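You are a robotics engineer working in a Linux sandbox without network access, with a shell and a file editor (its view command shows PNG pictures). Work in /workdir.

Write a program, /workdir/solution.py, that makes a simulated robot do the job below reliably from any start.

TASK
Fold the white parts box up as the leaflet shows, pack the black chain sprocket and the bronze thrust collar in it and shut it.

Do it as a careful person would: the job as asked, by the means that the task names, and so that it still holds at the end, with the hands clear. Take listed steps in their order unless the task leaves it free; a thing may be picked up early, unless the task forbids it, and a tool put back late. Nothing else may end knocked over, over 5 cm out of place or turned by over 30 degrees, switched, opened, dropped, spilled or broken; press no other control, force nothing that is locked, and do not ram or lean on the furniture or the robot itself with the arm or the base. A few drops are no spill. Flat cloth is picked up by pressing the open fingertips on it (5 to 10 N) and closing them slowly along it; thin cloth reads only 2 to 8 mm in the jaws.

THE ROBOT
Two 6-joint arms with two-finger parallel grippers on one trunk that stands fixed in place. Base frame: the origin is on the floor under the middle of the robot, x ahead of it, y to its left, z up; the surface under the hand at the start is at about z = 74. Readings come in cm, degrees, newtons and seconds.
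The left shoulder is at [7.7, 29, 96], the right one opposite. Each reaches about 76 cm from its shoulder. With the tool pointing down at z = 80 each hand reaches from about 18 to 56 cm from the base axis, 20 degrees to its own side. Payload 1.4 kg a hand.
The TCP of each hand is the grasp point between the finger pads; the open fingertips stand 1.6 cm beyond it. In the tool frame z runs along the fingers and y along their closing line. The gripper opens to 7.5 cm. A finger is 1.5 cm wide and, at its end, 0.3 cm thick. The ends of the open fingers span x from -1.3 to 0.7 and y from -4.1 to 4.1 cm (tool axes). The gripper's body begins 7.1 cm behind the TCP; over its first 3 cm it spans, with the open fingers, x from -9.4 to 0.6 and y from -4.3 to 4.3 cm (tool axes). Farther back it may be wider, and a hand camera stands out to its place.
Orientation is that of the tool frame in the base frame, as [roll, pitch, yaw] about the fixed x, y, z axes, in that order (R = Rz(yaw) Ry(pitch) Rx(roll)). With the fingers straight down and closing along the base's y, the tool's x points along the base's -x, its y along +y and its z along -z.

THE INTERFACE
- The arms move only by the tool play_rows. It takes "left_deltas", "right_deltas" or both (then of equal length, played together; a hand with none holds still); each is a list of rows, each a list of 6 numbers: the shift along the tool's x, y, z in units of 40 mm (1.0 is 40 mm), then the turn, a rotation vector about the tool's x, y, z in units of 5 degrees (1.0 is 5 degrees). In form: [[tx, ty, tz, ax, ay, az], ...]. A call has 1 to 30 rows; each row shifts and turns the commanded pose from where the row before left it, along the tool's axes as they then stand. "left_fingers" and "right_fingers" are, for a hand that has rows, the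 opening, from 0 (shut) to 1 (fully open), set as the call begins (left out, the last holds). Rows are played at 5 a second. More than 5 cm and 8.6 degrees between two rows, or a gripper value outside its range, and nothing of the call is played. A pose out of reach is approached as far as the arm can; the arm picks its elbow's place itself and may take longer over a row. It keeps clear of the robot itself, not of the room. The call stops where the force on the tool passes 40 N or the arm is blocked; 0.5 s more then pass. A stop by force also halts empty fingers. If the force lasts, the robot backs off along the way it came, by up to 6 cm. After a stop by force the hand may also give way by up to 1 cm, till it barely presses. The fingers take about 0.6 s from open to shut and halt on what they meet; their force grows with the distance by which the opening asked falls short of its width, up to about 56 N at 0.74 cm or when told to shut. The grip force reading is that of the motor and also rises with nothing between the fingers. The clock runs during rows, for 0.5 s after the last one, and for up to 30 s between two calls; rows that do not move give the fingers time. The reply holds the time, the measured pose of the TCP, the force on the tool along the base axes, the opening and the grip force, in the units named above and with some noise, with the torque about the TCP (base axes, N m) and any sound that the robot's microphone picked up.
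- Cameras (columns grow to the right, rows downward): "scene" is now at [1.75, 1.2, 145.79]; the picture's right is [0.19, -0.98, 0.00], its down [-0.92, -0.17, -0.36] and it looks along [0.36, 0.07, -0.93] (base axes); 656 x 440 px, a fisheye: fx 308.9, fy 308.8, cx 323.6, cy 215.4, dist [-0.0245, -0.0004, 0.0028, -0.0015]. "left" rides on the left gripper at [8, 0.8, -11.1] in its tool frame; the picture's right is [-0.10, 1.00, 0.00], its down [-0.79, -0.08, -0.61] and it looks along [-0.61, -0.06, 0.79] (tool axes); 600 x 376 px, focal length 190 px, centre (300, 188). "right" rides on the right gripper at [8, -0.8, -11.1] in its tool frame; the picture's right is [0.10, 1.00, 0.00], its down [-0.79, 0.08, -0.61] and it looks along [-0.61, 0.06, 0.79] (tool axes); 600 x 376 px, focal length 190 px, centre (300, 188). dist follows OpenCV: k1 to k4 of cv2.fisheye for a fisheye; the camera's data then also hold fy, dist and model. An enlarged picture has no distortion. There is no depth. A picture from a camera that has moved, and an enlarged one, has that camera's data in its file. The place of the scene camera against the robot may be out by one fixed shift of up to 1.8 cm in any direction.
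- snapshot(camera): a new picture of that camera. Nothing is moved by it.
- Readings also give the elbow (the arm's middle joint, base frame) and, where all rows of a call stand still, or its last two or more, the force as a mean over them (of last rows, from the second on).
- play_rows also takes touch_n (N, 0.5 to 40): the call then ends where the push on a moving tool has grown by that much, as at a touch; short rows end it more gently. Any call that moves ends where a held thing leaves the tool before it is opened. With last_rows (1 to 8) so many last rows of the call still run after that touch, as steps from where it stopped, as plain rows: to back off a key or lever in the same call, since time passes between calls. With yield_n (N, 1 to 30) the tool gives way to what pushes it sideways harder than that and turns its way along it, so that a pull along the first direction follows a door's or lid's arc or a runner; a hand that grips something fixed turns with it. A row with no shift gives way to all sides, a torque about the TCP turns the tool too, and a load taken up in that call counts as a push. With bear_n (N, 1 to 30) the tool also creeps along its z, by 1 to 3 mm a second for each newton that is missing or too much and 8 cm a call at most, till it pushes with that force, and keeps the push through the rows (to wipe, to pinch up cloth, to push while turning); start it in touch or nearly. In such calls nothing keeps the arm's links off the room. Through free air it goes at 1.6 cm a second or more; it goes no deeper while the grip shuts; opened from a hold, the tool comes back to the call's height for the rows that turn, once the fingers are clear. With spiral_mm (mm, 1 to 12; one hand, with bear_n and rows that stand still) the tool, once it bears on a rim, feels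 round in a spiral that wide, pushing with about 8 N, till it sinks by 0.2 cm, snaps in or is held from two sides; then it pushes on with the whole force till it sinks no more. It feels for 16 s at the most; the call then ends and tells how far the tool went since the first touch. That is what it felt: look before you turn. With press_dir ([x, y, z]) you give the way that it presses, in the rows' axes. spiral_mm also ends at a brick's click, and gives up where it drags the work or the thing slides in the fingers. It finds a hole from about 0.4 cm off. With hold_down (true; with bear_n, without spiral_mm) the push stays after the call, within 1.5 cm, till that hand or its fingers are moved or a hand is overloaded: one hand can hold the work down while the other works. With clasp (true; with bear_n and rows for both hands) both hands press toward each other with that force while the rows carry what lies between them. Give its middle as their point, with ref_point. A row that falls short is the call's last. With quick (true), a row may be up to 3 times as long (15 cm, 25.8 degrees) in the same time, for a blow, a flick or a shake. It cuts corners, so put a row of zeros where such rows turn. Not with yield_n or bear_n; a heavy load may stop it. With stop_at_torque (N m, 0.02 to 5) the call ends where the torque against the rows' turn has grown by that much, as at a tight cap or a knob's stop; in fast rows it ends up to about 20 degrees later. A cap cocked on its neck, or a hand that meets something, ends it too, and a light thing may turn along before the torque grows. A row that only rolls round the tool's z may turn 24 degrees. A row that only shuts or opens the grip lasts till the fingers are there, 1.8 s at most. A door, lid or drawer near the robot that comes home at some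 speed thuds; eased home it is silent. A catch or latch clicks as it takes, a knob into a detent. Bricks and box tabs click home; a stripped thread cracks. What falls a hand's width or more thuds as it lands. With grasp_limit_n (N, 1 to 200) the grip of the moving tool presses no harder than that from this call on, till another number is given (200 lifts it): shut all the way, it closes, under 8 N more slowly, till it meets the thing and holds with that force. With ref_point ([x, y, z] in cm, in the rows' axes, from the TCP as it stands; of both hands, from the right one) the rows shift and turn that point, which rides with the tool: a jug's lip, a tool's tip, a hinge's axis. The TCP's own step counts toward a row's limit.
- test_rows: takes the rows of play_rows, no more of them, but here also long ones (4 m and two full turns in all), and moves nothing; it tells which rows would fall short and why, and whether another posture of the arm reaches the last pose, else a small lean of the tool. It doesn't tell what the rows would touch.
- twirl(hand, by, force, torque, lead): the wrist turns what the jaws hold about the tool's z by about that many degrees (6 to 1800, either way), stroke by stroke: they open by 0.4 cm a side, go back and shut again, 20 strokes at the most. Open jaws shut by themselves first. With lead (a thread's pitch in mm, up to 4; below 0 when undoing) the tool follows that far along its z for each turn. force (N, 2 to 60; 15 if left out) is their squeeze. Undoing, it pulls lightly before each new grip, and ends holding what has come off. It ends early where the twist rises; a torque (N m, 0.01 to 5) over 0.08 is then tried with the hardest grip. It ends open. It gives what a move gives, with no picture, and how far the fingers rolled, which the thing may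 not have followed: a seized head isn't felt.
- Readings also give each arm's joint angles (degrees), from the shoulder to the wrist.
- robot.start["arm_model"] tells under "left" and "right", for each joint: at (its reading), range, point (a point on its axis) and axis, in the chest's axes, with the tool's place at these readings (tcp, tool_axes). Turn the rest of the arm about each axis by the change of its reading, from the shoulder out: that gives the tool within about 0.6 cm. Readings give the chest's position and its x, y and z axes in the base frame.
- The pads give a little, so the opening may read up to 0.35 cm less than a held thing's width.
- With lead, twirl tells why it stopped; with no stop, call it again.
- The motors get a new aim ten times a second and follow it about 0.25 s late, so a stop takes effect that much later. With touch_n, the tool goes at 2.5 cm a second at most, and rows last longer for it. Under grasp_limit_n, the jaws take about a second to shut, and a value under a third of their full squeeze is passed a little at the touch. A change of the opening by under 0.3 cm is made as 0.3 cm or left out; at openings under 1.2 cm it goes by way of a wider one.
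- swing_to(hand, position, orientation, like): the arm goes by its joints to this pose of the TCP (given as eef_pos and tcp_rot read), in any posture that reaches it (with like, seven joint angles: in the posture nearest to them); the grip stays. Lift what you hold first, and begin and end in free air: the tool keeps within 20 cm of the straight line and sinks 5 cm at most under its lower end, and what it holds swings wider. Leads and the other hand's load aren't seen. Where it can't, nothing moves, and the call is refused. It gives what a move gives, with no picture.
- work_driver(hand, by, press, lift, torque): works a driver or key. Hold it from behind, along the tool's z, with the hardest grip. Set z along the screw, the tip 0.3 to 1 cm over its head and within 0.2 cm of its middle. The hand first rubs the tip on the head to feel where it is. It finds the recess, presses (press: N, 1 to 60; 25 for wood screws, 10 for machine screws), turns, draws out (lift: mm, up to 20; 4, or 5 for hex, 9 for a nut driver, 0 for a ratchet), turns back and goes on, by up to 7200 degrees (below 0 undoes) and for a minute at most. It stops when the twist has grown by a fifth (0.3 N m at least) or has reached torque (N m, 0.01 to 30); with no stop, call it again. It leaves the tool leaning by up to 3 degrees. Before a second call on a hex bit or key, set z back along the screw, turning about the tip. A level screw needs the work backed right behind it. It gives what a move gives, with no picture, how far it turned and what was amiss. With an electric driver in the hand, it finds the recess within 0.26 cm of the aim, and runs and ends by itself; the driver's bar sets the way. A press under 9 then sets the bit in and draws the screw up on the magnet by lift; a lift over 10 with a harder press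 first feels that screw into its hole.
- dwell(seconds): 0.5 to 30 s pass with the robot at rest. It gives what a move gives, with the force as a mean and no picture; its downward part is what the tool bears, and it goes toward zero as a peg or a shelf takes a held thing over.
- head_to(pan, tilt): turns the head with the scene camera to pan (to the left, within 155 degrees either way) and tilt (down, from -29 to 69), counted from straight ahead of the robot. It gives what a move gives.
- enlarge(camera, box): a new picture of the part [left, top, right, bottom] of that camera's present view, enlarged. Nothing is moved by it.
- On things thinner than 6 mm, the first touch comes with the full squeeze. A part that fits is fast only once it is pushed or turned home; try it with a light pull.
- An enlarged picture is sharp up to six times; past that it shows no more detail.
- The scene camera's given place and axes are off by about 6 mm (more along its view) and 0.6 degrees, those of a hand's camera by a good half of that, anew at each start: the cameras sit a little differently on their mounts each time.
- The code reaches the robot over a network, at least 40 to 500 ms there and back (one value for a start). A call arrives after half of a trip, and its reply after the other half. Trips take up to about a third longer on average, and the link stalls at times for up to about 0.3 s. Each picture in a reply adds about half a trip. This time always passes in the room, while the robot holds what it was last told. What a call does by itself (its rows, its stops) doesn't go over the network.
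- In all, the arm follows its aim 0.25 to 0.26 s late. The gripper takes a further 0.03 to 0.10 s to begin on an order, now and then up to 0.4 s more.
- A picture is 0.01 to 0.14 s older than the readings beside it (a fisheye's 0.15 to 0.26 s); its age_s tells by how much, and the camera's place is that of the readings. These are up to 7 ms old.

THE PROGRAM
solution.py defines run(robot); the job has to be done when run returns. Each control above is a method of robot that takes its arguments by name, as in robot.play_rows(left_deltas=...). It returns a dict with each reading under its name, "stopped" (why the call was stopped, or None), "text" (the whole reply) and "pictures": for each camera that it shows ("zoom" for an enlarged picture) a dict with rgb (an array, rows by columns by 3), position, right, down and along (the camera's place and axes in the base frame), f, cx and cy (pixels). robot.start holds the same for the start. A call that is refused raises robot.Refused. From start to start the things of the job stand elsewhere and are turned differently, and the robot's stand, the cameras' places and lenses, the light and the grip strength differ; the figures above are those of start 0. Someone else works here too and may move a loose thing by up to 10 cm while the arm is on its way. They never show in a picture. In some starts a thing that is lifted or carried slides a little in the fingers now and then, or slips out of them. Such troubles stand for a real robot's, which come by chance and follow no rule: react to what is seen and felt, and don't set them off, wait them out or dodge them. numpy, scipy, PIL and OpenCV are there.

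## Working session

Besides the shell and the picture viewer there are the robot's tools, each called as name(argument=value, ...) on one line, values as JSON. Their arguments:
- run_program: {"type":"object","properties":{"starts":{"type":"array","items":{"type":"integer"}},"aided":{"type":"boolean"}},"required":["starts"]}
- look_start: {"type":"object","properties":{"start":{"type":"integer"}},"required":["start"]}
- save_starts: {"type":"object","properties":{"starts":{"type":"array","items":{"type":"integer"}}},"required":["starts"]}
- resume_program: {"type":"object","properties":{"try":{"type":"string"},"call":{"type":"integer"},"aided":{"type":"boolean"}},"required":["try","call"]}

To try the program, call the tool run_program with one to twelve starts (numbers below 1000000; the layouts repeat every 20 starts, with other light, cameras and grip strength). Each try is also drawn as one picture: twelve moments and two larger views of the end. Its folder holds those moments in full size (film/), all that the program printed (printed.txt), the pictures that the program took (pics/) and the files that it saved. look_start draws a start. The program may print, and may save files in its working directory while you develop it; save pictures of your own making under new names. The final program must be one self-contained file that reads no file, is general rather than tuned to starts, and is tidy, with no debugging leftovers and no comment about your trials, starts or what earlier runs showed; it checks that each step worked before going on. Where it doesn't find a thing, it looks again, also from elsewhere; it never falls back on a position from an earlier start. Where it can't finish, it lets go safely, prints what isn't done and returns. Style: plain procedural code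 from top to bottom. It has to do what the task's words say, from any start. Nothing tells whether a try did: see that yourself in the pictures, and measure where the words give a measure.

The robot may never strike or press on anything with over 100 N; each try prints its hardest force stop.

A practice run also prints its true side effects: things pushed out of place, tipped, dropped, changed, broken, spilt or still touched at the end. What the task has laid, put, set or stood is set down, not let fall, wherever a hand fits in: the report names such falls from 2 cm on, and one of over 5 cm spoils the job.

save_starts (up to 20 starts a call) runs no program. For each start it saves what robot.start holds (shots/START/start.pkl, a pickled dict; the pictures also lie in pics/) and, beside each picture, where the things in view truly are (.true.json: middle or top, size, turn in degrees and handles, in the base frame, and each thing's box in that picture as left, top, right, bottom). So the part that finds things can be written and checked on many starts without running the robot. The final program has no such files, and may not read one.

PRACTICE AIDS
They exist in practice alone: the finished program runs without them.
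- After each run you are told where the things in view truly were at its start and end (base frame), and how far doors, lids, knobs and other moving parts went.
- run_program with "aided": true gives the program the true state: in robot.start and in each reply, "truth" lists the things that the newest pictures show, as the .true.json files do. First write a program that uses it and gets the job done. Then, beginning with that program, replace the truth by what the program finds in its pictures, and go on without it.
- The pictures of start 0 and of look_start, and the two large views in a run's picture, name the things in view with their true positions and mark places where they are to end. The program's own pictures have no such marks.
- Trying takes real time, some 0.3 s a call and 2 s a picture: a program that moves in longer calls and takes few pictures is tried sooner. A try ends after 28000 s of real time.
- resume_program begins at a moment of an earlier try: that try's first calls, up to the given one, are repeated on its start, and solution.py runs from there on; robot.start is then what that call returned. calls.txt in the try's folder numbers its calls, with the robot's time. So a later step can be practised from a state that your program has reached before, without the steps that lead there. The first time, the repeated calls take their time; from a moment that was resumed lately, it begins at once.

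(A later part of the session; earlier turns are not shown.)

```bash
cd /workdir; cat src/h_two.py src/k_pack.py src/m_steps.py src/n_main.py src/z_run.py; cat dev/dbg1.py; cat tmp/run_all.py tmp/run_from.py; cat ck.py tr.sh tmp/g.sh
```

```text
# ---------------------------------------------------------------- folding with one hand while the other holds the blank

def on_panel(name, point, angles):
    """A point of the flat blank and its panel's axes, in the box frame, with creases at these angles."""
    x = np.r_[0, 0, 0, S.x[3:]]
    for crease, degrees in angles.items():
        x[SLOT[crease]] = np.radians(degrees)
    turn, shift = (frames[NAMES.index(name)] for frames in panel_frames(x)[:2])
    return turn @ point + shift - [0, 0, TABLE], turn


def on_blank(v, lean):
    """Poses that press on the flat blank at v, leaning towards +v."""
    return [(np.array([0, v, 2 * HALF_CARD]) + 2 * pointing(x)[:, 0], pointing(x, lean, 90)) for x in (0, 180)]


def at_front(heading, v=-6.9, height=6.1, u=0):
    """The pose that presses on the rolled wall, with the backs of the fingers nearly level."""
    return np.array([u, v, height]), pointing(heading, 38, heading + 180)


def over(pose):
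    """The pose drawn back along the fingers until they clear the walls."""
    point, R = pose
    return point - R[:, 2] * (8 - point[2]) / -R[2, 2], R


def hold_blank(way):
    holder = other(way.arm)
    travel(holder, *over(way.hold), 0, alone=False)
    touch_down(holder, way.hold, 12)


def release_blank(way):
    move(other(way.arm), [(way.hold[0] + [0, 0, 0.5], way.hold[1])], force=[0, 0, 0], rows=2)
    move(other(way.arm), [over(way.hold)])
    park(other(way.arm))


EAR_START = 32  # closing the open fingers at this angle takes a straight ear along
EAR_END = 147
EAR_LEAST = {-1: 78, 1: 81}  # front and back; a back ear that stands out farther jams the back wall


def on_ear(work, degrees, up=0):
    """The pose with the fingers astride the ear's top edge."""
    _, s, t = work.name
    point, turn = on_panel(work.name, [s * (11.3 + up), t * 11.1, 0], {work.name: degrees, ("side", s): 82 + up})
    x, z = np.array([0, work.facing, 0]), np.array([-s, 0, 0])
    return point, turn @ np.c_[x, np.cross(z, x), z]


def ways_to_turn(ear, holds):
    """Each way to turn an ear while the other hand takes one of these holds."""
    ways = []
    for arm, facing, hold in product(S.arms.values(), (-1, 1), holds):
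        way = SimpleNamespace(arm=arm, name=ear, facing=facing, hold=hold)
        held, free = [on_ear(way, x) for x in (EAR_START, 90, EAR_END)], [on_ear(way, x, 6) for x in (EAR_START, 90)]
        way.poses, way.ready = [(arm, held + free, 3.5), (other(arm), [hold] * 3 + [over(hold)] * 2, 0)], free[0]
        ways.append(way)
    return ways


def fold_ear(ways):
    """Turns an ear in by its top edge and overbends it until it stays nearly square to its wall."""
    name, rest = ways[0].name, KEPT * EAR_END
    for _ in range(4):
        way = arrive(ways)
        arm = way.arm
        if angle(name) > EAR_LEAST[name[2]]:
            return
        start = max(angle(name), EAR_START)
        S.doubt = {name: (0, 115)}
        hold_blank(way)
        move(arm, [on_ear(way, start, up) for up in (6, 3, 0)], opening=OPEN if start < 60 else 4)
        move(arm, [on_ear(way, start)], opening=0, rows=4, grasp_limit_n=20)
        move(arm, [on_ear(way, x) for x in arc(start, EAR_END, 7.5)], turn_speed=40, rows=(EAR_END - start) // 7.5 + 27)
        move(arm, [on_ear(way, x) for x in arc(EAR_END, rest, 7.5)], turn_speed=40)
        move(arm, [on_ear(way, rest)], opening=3.5, rows=2)
        move(arm, [on_ear(way, rest, 6)])
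        release_blank(way)
        expect(name, rest)
    raise Failed(f"the {name} won't stay in")


def mend_ears(_):
    """Turns the back ears in again where they have opened."""
    for ear in (("ear", s, 1) for s in (-1, 1)):
        if angle(ear) < EAR_LEAST[1]:
            fold_ear(ways_to_turn(ear, [at_front(x) for x in (70, 90, 110)]))


# The roll (the sum of the angles of the wall top's two creases), the tool's lean, its opening and its push.
ROLL_PATH = ((45, -40, 5, 0), (70, -40, 5.6, 1.5), (95, -35, 6, 3), (115, -28, 5.8, 4), (130, -20, 5.2, 5),
             (140, -14, 4.6, 5), (150, -8, 3.6, 5))
PLATE = np.array([-8, 0, -6])  # where the gripper's base meets a wall that stands between the fingers


def rocked(way, lean, roll):
    """The tool across the front wall, tipped along it so that its base comes to lie over the wall's top."""
    return leaning(way, lean) @ spin(1, np.radians(np.interp(roll, [45, 140], [0, 24])))


def behind(way, front, roll, lean=-40, opening=0):
    """The pose with the inner fingertip behind the inner wall, or under its end while that is low."""
    lead = np.interp(roll, [0, 18, 45, 100], [0, 9, 9, 0])
    edge = on_panel("inner", [way.side * np.interp(front, [0, 70], [0, 5.6]), -19.2, -HALF_CARD],
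                    {"front": front, "top": roll / 2 - lead, "inner": roll / 2 + lead})[0]
    downward = -slope(way, max(front + roll, 103 + lean))
    point = edge + downward * min(2, (edge[2] - 0.4) / max(-downward[2], 0.01))
    return point + slope(way, lean) * (opening / 2 + 0.25 * (front + roll < 140)), rocked(way, lean, roll)


def astride(way, up=0):
    """The pose with the fingers astride the rolled wall and the gripper's base on its top."""
    return np.array([5.6 * way.side, -7.33, 2.3 + up]), rocked(way, 0, 180)


def on_ears(height):
    """The pose with the backs of the fingers across both back ears."""
    return at_front(270, 5.6, height)


def ways_to_roll():
    ways = []
    for arm, side in product(S.arms.values(), (-1, 1)):
        way = SimpleNamespace(arm=arm, heading=90 - 90 * side, out=np.array([0, -1.0, 0]), side=side)
        way.ready = np.array([0, -15, 10]), leaning(way, -15)
        poses = [way.ready, behind(way, 0, 18), behind(way, 45, 30), astride(way), astride(way, 6.5)]
        poses += [behind(way, 90, *state[:3]) for state in ROLL_PATH[::2]]
        way.poses = [(arm, poses, 3.5), (other(arm), [on_ears(9.5)] + [on_ears(5.4)] * (len(poses) - 1), 6)]
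        ways.append(way)
    return ways


def hold_sides(holder):
    """Presses on both back ears and draws them together, which stands the side walls upright."""
    travel(holder, *on_ears(9.5), OPEN, alone=False)
    look(holder)
    touch_down(holder, on_ears(6.3), 6)
    for opening, height in ((6.7, 6), (5.9, 5.7), (5.2, 5.4)):
        move(holder, [on_ears(height)], opening=opening, force=[0, 0, -12], rows=4)


def raise_front(way):
    """Gets the inner fingertip behind the inner wall and lifts the front wall by it."""
    arm, front, roll = way.arm, angle("front"), angle("top") + angle("inner")
    opening = 6 * (front > 35)
    point, R = behind(way, front, roll, opening=opening)
    move(arm, [(point + [0, -4, 5], R)], opening=opening, rows=6)
    move(arm, [(point + [0, -2.5, 0.3], R), (point, R)], speed=6)
    states = [(x, roll + (x - front) / 5) for x in arc(front, 70, 12)]
    move(arm, [behind(way, *state, opening=opening) for state in states], speed=5)
    for wider in (2.5, 5) * (not opening):
        move(arm, [behind(way, *states[-1], opening=wider)], opening=wider)


def snap_tabs(way):
    """Bears on the wall's top and pinches the wall again and again till the tabs drop in. Tells whether they did."""
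    arm, (point, R) = way.arm, astride(way)
    top, S.heard = (point + R @ (PLATE - TIP), R), ""
    move(arm, [astride(way, 0.3)], opening=0, rows=8, force=[0, 0, -3], grasp_limit_n=15)
    for push, squeeze in ((15, 20), (22, 20), (22, 30), (26, 20), (26, 45), (29, 30), (29, 45)):
        for opening in (0, 1.5):
            move(arm, [top], PLATE, 1, rows=5, force=[0, 0, -push], opening=opening, grasp_limit_n=squeeze)
        if "click" in S.heard:
            break
    move(arm, [top], PLATE, rows=3, force=[0, 0, 0])
    return "click" in S.heard


def roll_front(ways):
    """Raises the front wall and rolls the inner wall down over the ears until its tabs click."""
    way = arrive(ways)
    arm, holder = way.arm, other(way.arm)
    path = [state for state in ROLL_PATH if state[0] > angle("top") + angle("inner")]
    hold_sides(holder)
    S.doubt = {"front": (0, 92), "inner": (0, 130)}
    raise_front(way)
    for roll, lean, opening, push in path:
        move(arm, [behind(way, 90, roll, lean, opening)], speed=3, rows=3, force=[0, 0, -push], opening=opening)
    home = snap_tabs(way)
    move(arm, [astride(way)], opening=3, rows=3)
    for roll, lean, opening, _ in ROLL_PATH[:1:-1] * (not home):
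        move(arm, [behind(way, 90, roll, lean, opening)], opening=opening)
    move(arm, [astride(way, 7)])
    move(holder, [on_ears(5.6)], force=[0, 0, 0], rows=2)
    move(holder, [on_ears(9.5)])
    park(holder)
    if not home:
        expect("front", 52)
        S.x[[SLOT["top"], SLOT["inner"]]] = np.radians([35, 72])
        raise Failed("the tabs haven't clicked")
    for name in (("side", -1), ("side", 1), ("ear", -1, -1), ("ear", 1, -1)):
        S.x[SLOT[name]] = np.pi / 2
    S.x[[SLOT["top"], SLOT["inner"]]] = np.radians([80, 100])
    S.doubt = {("ear", s, 1): (60, 100) for s in (-1, 1)}
    expect("front", 90)


# ---------------------------------------------------------------- handling the parts

HUB_GRIP = 0.5  # the fingertips' height for taking a part by its hub, just over its flange


def grips(arm, place, goals=None):
    """The first goal that a part can be carried to, and the least leaning tool for taking it and setting it there."""
    for goal in [place] if goals is None else goals:
        points = np.array([[[*place, TABLE + height], [*goal, TABLE + height]] for height in (HUB_GRIP, 8)])
        back = [np.degrees(np.arctan2(*(arm.base[:2] - end)[::-1])) for end in (place, goal)]
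        for lean, turn in product(sorted(range(-15, 56, 5), key=abs), (0, 20, -20, 45, -45, 70, -70)):
            R = np.array([pointing(x + turn, lean, x + turn) for x in back])
            q = aims_for(arm, points, np.stack([R, R]))
            centres, radii = balls(arm, q, OPEN)
            if slack(arm, q).min() > 6 and (room_gap(centres) - radii).min() > 1.2:
                return goal, *R
    raise Failed("a part is out of reach")


def steer(arm, point, R, **options):
    """Goes to a pose and makes up for most of what the arm misses it by. Gives the point aimed at."""
    move(arm, [(point, R)], **options)
    miss = where(arm) - point
    if norm(miss) > 0.3:
        point = point - 0.6 * miss
        move(arm, [(point, R)])
    return point


def take(arm, k, R):
    """Looks at a part from near by, takes it by its hub and lifts it a little."""
    slant = R[:2, 2] / -R[2, 2]  # leaning fingers have to reach past the hub's axis
    travel(arm, *to_box(np.r_[S.parts[k], TABLE + 8], R), OPEN)
    for height in (5.5, 2.5):
        places = find_discs(picture(arm.hand), *(S.parts[k][:, None] + np.arange(-9, 9, 0.2)))
        places = [place for place in places if norm(place - S.parts[k]) < 4]
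        if not places:
            raise Failed("a part isn't where it was")
        S.parts[k] = places[0]
        point, turn = to_box(np.r_[places[0] + slant, TABLE + height], R)
        move(arm, [(point, turn)], speed=6)
    point = steer(arm, point - [0, 0, 1.55 + 0.5 * norm(slant)], turn, speed=4)
    for up in (0, 0.5, 1):
        move(arm, [(point + [0, 0, up], turn)], opening=0, rows=4, grasp_limit_n=15)
        on_hub = arm.opening < 3.5
        move(arm, [(point + [0, 0, up + 0.5 * (not on_hub)], turn)], opening=max(arm.opening + 0.7, 3.6), rows=3)
        if on_hub:
            break
    move(arm, [(point + [0, 0, up - 0.5], turn)], speed=2, force=[0, 0, -3], rows=3)
    for squeeze in (15, 50):
        move(arm, [(point + [0, 0, up - 0.5], turn)], opening=0, rows=3, grasp_limit_n=squeeze)
    arm.loaded = True
    convey(arm, [(point + [0, 0, 1.2], turn)], speed=4, force=[0, 0, 0])


def convey(arm, poses, **options):
    """Moves the part in the fingers. It may shift in them, but not leave them."""
    for pose in poses:
        try:
            move(arm, [pose], **options)
        except Failed as trouble:
            if "left the tool" not in str(trouble) or arm.opening < 2:
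                raise
            move(arm, [pose], **options)
        if arm.opening < 2:
            raise Failed("the part isn't in the fingers")


def set_down(arm, point, R):
    """Lowers the part in the fingers until it bears on what lies at this point, and lets go."""
    convey(arm, [(point + [0, 0, 2], R)], speed=6)
    point = steer(arm, point + [0, 0, 1.6], R) - [0, 0, 1.6 - HUB_GRIP]
    convey(arm, [(point, R)], speed=1.5, force=[0, 0, -4], rows=6)
    move(arm, [(point, R)], force=[0, 0, 0], opening=arm.opening + 1.2, rows=3)
    arm.loaded = False
    move(arm, [(point + [0, 0, 8.5], R)])


def put_aside():
    """Moves the parts to the right, off the blank's way and within easy reach."""
    arm, rim = S.arms["right"], blank_rims(S.x[None, POSE])[0, :, :2]
    xs, ys = np.arange(S.table_edge + 6, 52), np.arange(max(S.table_end + 6, -33), -10)
    spots = np.stack(np.meshgrid(xs, ys), -1).reshape(-1, 2)
    spots = spots[(abs(norm(spots - arm.base[:2]) - 34) < 11) & (room_gap(np.insert(spots, 2, TABLE, 1)) > 9)
                  & (norm(spots[:, None] - rim).min(1) > 6)]
    for k in np.argsort([place[1] for place in S.parts]):
        place, free = S.parts[k], spots[norm(spots - S.parts[k - 1]) > 9]
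        worth = norm(free - [33, 10]) - 0.15 * norm(free - place)
        upright = grips(arm, place)[1][2, 2] < -0.999
        if len(free) and not (upright and norm(place - [33, 10]) > worth.max() - 3):
            spot, start, end = grips(arm, place, free[np.argsort(-worth)[::4]])
            take(arm, k, start)
            convey(arm, [to_box(np.r_[S.parts[k], TABLE + 2.7], start), to_box(np.r_[spot, TABLE + 2.7], end)], speed=12)
            set_down(arm, *to_box(np.r_[spot, TABLE], end))
            S.parts[k] = spot


def ways_to_pack():
    """The two parts side by side on the floor, set in with the fingers closing across the box."""
    ways = []
    for R in map(pointing, (90, 270)):
        spots = [np.array([u, 0, 2 * HALF_CARD]) + ahead * R[:, 0] for u, ahead in ((-2.9, 0.3), (2.9, 2.4))]
        poses = [(spot + [0, 0, up], R) for spot in spots for up in (HUB_GRIP, 9)]
        ways.append(SimpleNamespace(arm=S.arms["right"], spots=spots, R=R, ready=(np.array([0, 0, 10]), R),
                                    poses=[(S.arms["right"], poses, 4.5)]))
    return ways


def parts_inside(arm):
    """Where, in the box frame, this hand's camera sees parts on the box's floor."""
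    places = find_discs(picture(arm.hand), *(S.x[:2, None] + np.arange(-10, 10, 0.2)), 0.45)
    places = [to_box(np.r_[place, TABLE], DOWN)[0] for place in places]
    return [place for place in places if abs(place).max() < 6]


def pack(ways):
    """Sets the parts into the box, one by one, until both are seen in it."""
    for _ in range(4):
        way = arrive(ways)
        arm, inside = way.arm, parts_inside(way.arm)
        if len(inside) >= 2:
            S.parts = []
            return
        if len(S.parts) != 2 - len(inside):
            find_parts(2 - len(inside))
        if not S.parts:
            raise Failed("a part isn't found")
        spot = max(way.spots, key=lambda spot: sum(norm(spot - place) for place in inside))
        R = grips(arm, S.parts[0])[1]
        take(arm, 0, R)
        convey(arm, [to_box(np.r_[S.parts[0], TABLE + 7.8], R), (spot + [0, 0, 7.5], way.R)], speed=14, turn_speed=40)
        set_down(arm, spot, way.R)
        del S.parts[0]
    raise Failed("the parts aren't seen in the box")


# ---------------------------------------------------------------- the job

def list_steps():
    """Each step's name, its function, the ways to do it and the angles for its flap."""
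    far = 1 if np.cos(S.x[2]) > 0 else -1
    steps = [("creasing the inner wall", fold_flap, ways_to_fold("inner", low_only=True), 15)]
    steps += [("raising a side wall", fold_flap, ways_to_fold(("side", s)), 74) for s in (far, -far)]
    steps += [("turning an ear in", fold_ear, ways_to_turn(("ear", s, t), on_blank(*hold)))
              for t, hold in ((-1, (20, 10)), (1, (-10.5, -30))) for s in (-far, far)]
    steps += [("rolling the front wall", roll_front, ways_to_roll())]
    steps += [("folding a wing", fold_flap, ways_to_fold(("wing", s)), 89) for s in (far, -far)]
    # The flap is left springy: by pressing on the front wall it keeps the lid shut.
    steps += [("folding the lid's flap", fold_flap, ways_to_fold("flap"), 50, 108)]
    steps += [("checking the back ears", mend_ears, [])]
    return steps + [("packing the parts", pack, ways_to_pack()), ("shutting the lid", shut_lid, ways_to_shut())]


def let_go():
    """Eases both hands off whatever they touch and parks them."""
    for arm in sorted(S.arms.values(), key=lambda arm: arm.force[2], reverse=True):
        if arm.loaded and arm.opening > 2:
            point, R = pose_at(arm, arm.aim)
            with suppress(Failed):
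                move(arm, [to_box(np.r_[point[:2], TABLE + HUB_GRIP], R)], touch_n=8)
        arm.loaded, (point, R) = False, pose_at(arm, arm.aim)
        if point[2] < TABLE + S.safe_height - 0.5:
            with suppress(Failed):
                move(arm, [to_box(point, R)], opening=arm.opening + 2.5, force=[0, 0, 0], rows=3)
                move(arm, [to_box(point - R[:, 2] * min(4, TABLE + S.safe_height - point[2]), R)])
            with suppress(Failed):
                rise(arm, S.safe_height + 1)
        with suppress(Failed):
            park(arm)
        swing(arm, parked(arm, 0))


def attempt(step, *arguments):
    """Does a step; where it goes wrong, lets go, finds everything anew and tries again."""
    for tries_left in reversed(range(6)):
        try:
            return step(*arguments)
        except Failed as trouble:
            if not tries_left:
                raise
            print(f"{trouble}; trying again")
            let_go()
            with suppress(Failed):
                find_box(12, 30)
            find_parts(len(S.parts))


def run(robot):
    to_do = ["folding the box", "packing the parts", "shutting the lid"]
    try:
        get_ready(robot)
        for arm in S.arms.values():
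            attempt(calibrate, arm)
        attempt(put_aside)
        steps = list_steps()
        for k, (_, step, *arguments) in enumerate(steps):
            to_do = [name for name, *_ in steps[k:]]
            S.next_steps = [ways for _, _, ways, *_ in steps[k + 1:] if ways]
            attempt(step, *arguments)
        print("The box is folded, packed and shut.")
    except (Failed, robot.Refused) as trouble:
        print(f"Stopped, because {trouble}. Not done: {', '.join(to_do)}.")
    with suppress(Failed, robot.Refused):
        let_go()
import sys, base64, zlib
LOG=[]; CALLS=[0]
class Counting:
    def __init__(s,r): s.r=r; s.Refused=r.Refused; s.start=r.start
    def __getattr__(s,n):
        def f(**k):
            CALLS[0]+=1; r=getattr(s.r,n)(**k)
            if 'truth' in r: S.truth={t['name']:t for t in r['truth']}
            return r
        return f
_read=read
def read(reply):
    for l in reply['text'].split('\n'):
        if not l.startswith(('left_','right_','chest','head','time_s','left joints','right joints','stops so far')): trace('  >>',l[:200])
    S.time=reply['time_s']; S.grip={h:reply[h+'_gripper_force'] for h in HANDS}
    if 'out of reach' in reply['text']: trace('SHORT ROW')
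    return _read(reply)
TN={'front':'front wall','top':'wall top','inner':'inner wall','back':'back wall','lid':'lid','flap':'lid flap'}
for s,a in ((-1,'left'),(1,'right')):
    TN['side',s]=a+' side'; TN['wing',s]=a+' lid wing'; TN['ear',s,-1]=a+' front ear'; TN['ear',s,1]=a+' back ear'
def short(n): return n if isinstance(n,str) else n[0][0]+''.join('-+'[k>0] for k in n[1:])
def true_x():
    x=S.x.copy(); T=getattr(S,'truth',{}); b=T.get('white parts box')
    for n,t in TN.items():
        if 'white parts box '+t in T: x[SLOT[n]]=np.radians(T['white parts box '+t]['now'])
    if b: x[:3]=b['centre'][0],b['centre'][1],np.radians(b['yaw'])
    else:
        _,_,ax,pv=panel_frames(np.r_[0,0,0,x[3:]])
        for n in ('back','front','lid','inner','flap'):
            t=T.get('white parts box '+TN[n])
            if t:
                k=NAMES.index(n); x[2]=np.arctan2(t['axis'][1],t['axis'][0])-np.arctan2(ax[k][1],ax[k][0]); x[:2]=t['pivot'][:2]-(spin(2,x[2])@pv[k])[:2]; break
    if x[SLOT['front']]<0.8 and 'white parts box wall top' in T and 'white parts box inner wall' in T: x[SLOT['inner']]+=x[SLOT['top']]; x[SLOT['top']]=0
    x[2]=S.x[2]+(x[2]-S.x[2]+np.pi)%(2*np.pi)-np.pi
    return x
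def state():
    T=getattr(S,'truth',{}); b=T.get('white parts box')
    return ' '.join(f"{short(n)}={T['white parts box '+t]['now']:.0f}" for n,t in TN.items() if 'white parts box '+t in T and abs(T['white parts box '+t]['now'])>1.5)+(f" B{b['centre']},{b['yaw']:.0f},{b['tilt']}" if b else '')
TRACE=open('trace.txt','w')
def trace(*a): print(*a,file=TRACE,flush=True)
def say(tag,out=False):
    trace('==',f'{S.time:.0f} #{CALLS[0]}',tag,state())
    if out: print(f'{S.time:.0f} #{CALLS[0]}',tag,state())
def savelog(): pickle.dump((S.arms,LOG,S.table_edge),open('log.pkl','wb'))
def parts_state(arm):
    T=getattr(S,'truth',{}); return f"tip {pose_at(arm,arm.q)[0].round(1)} est {np.round(S.parts,1).tolist()} "+' '.join(f"{k[:3]}{T[k]['centre']}t{T[k].get('tilt')}" for k in ('black chain sprocket','bronze thrust collar') if k in T)
_play=play
def play(arm,aims,**k):
    try: r=None; _play(arm,aims,**k); r=True
    except Failed as e: r=False; err=e
    f=sys._getframe(1)
    while f.f_code.co_name in('move','glide','<listcomp>'): f=f.f_back
    at=k.get('at',TIP); aim=(pose_at(arm,arm.aim,at)[0]-[S.x[0],S.x[1],TABLE])@spin(2,S.x[2])
    trace(f'#{CALLS[0]} {f.f_code.co_name}:{f.f_lineno-f.f_code.co_firstlineno}',arm.hand[0],aim.round(1),'d',(where(arm,at)-aim).round(1),'F',(arm.felt@spin(2,S.x[2])).round(),f'op {arm.opening:.2f} g {S.grip[arm.hand]:.0f}','' if r else 'STOP',state() if f.f_code.co_name not in('take','convey','steer','set_down') else parts_state(arm))
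    if not r: raise err
_see=see
def see(view,creases,roughly=False):
    x0,c0=S.x.copy(),S.cov.copy(); t=time.time(); ok=_see(view,creases,roughly); xt=true_x(); d=S.x-xt; LOG.append((view,x0.copy(),c0.copy(),creases,xt,roughly))
    wrong={short(n):round(float(np.degrees(d[SLOT[n]])),1) for n in NAMES[1:] if abs(d[SLOT[n]])>0.035}
    msg=f"  look {len(LOG)-1} #{CALLS[0]} {view.name[0]} ok={ok} {S.good.sum() if ok else 0}/{S.share if ok else 0:.2f} dpose {d[:2].round(1)} {np.degrees(d[2]):.1f} {wrong} {time.time()-t:.1f}s "+state(); trace(msg)
    if AIDED and (not ok and S.cov[0,0]>2.2 or ok and  (norm(d[:2])>3 or abs(d[2])>0.08 or abs(np.delete(d,[SLOT['top'],SLOT['inner']])[3:15]).max()>0.15)):
        trace('VISION RESET'); S.x,S.cov=x0,c0; S.x[:17]=xt[:17]; S.x[:2]+=getattr(S,'off',0); S.x[PLAY]=0; forget(POSE,[.3,.3,.02]); forget(CREASES,.02); forget(PLAY,0.003)
        S.x,S.cov,_,S.good=fit(view,S.x,S.x,S.cov,(8,5,3,2)); S.share=0; return True
    if ok: S.off=d[:2]
    return ok
AIDED=True; RETRY=False; SCENE_TAGS=(); SCENES=[]
def keep_scene():
    v=overview(10,62); SCENES.append((v,S.x.copy(),S.cov.copy(),true_x(),list(S.parts),S.table_edge,S.table_end,S.leaflet)); pickle.dump((S.arms,SCENES),open('scenes.pkl','wb'))
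_print=print
def print(*a,**k):
    _print(*a,**k)
    if 'file' not in k: _print('PRINT',f'#{CALLS[0]}',*a,file=TRACE,flush=True)
def wrap(name):
    f=globals()[name]
    def g(*a,**k):
        r=f(*a,**k); say(name+' '+' '.join(short(x.name) + ' '+x.arm.hand[0] if hasattr(x,'name') and hasattr(x,'arm') else str(np.round(x,1)) for x in a if hasattr(x,'name') or isinstance(x,(int,float,np.ndarray)))); return r
    globals()[name]=g
for n in 'drag carry pick_up prise bend press_over fold_ear roll_front let_go pack lift_lid swing_lid tuck_flap press_home shut_lid'.split():
    if n in globals(): wrap(n)
def zoom(cen=(0,0,3),size=110):
    if not hasattr(S,'scene'): S.scene=make_view('scene',S.robot.snapshot(camera='scene')['pictures']['scene'])
    q=project(S.scene,S.scene.p,S.scene.R,to_room(cen,np.eye(3))[0])
    S.robot.enlarge(camera='scene',box=[int(q[0]-size/2),int(q[1]-size/2),int(q[0]+size/2),int(q[1]+size/2)])
def checkpoint(tag):
    keep={k:v for k,v in vars(S).items() if k not in('robot','scene','seen','way','heard','next_steps')}
    pickle.dump((keep,CALLS[0]),open(f'ck_{tag}.pkl','wb')); say('CHECKPOINT '+tag); savelog()
def restore(robot,blob):
    keep,CALLS[0]=pickle.loads(zlib.decompress(base64.b64decode(blob))); vars(S).update(keep); S.robot=Counting(robot); S.way=None; S.heard=''; S.next_steps=[]; read(robot.start)
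    for a in S.arms.values(): a.loaded=False
    S.parts=[getattr(p,'place',p) for p in S.parts if not getattr(p,'packed',False)]
def begin(robot):
    global T0; T0=time.time()
    try:
        get_ready(Counting(robot))
        for arm in S.arms.values(): attempt(calibrate,arm)
        P=[S.truth[k]['centre'][:2] for k in ('black chain sprocket','bronze thrust collar') if k in getattr(S,'truth',{})]
        trace('room',S.table_edge,S.table_end,S.leaflet.foot,S.leaflet.half_width,S.leaflet.axes[:,0],S.parts,P)
        for h in HANDS: trace("mount",S.x[MOUNT[h]][6:9],np.degrees(S.x[MOUNT[h]][9:]),np.degrees(S.x[MOUNT[h]][:6]))
        attempt(put_aside); trace('parts',S.parts); checkpoint('0')
    finally: savelog()
def resync(robot, blob, call):
    restore(robot, blob); CALLS[0] = call; S.next_steps=[]
    read(robot.start)
    for arm in S.arms.values():
        p, R = forward(arm, arm.q)[2:]
        swing(arm, inverse(arm, p + [0, 0, 1], R))
    S.robot.snapshot(camera='scene'); read(S.robot.dwell(seconds=0.5)); S.x[:17] = true_x()[:17]
def do_steps(first=0,last=99):
    steps=list_steps()
    try:
        for k,(_,do,ways,*goal) in enumerate(steps):
            if first<=k<last:
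                S.next_steps=[step[2] for step in steps[k+1:] if step[2]]
                if RETRY: attempt(do,ways,*goal)
                else: do(ways,*goal)
                S.next_steps=[]
                if k+1 in SCENE_TAGS: keep_scene()
                checkpoint(str(k+1))
    finally: savelog()

def finish(body):
    try: body()
    except Failed as e: print('FAILED',e)
    with suppress(Failed): let_go(); keep_scene()
    say('end',True); print('real',round(time.time()-T0))
T0=time.time()
def run(robot):
    global RETRY, AIDED
    RETRY=True; AIDED=False
    finish(lambda:(begin(robot),do_steps(0,99)))
def run(robot):
    def body():
        restore(robot,pick(robot)); do_steps(FIRST)
    finish(body)
# usage: ck.py RUN:START:tag ...  -> prints BLOBS (time -> blob) for embedding
import sys,glob,zlib,base64,pickle
out={}
for a in sys.argv[1:]:
    r,s,t=a.split(':'); f=glob.glob(f'runs/{int(r):03d}_*start{s}*/**/ck_{t}.pkl',recursive=True)
    f=[x for x in f if f'start{s}/' in x or f'start{s}_' in x][0]; b=open(f,'rb').read(); keep,call=pickle.loads(b)
    out[keep['time']]=base64.b64encode(zlib.compress(b)); print('call',call,f,file=sys.stderr)
print('BLOBS=%r'%out); print("def pick(robot): return BLOBS[min(BLOBS,key=lambda t:abs(t-robot.start['time_s']))]")
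#!/bin/bash
# tr.sh RUN START FROM TO  : trace lines between call numbers
awk -v a=$3 -v b=$4 '{ if (match($0,/#[0-9]+/)) n=substr($0,RSTART+1,RLENGTH-1)+0; if (n>=a && n<=b) print }' runs/$(printf %03d $1)_start$2/trace.txt | sed 's/  */ /g; s/\[ /[/g; s/ \]/]/g; s/\. / /g; s/\.\]/]/g' | cut -c1-${5:-170}
#!/bin/bash
./tr.sh $1 $2 $3 $4 330 | sed 's/front=[0-9]* //; s/ s[-+]=[0-9]*//g; s/ e[-+][-+]=[0-9]*//g; s/ w[-+]=[0-9]*//g; s/top=[0-9]* inner=[0-9]* //' | cut -c1-${5:-190}
```

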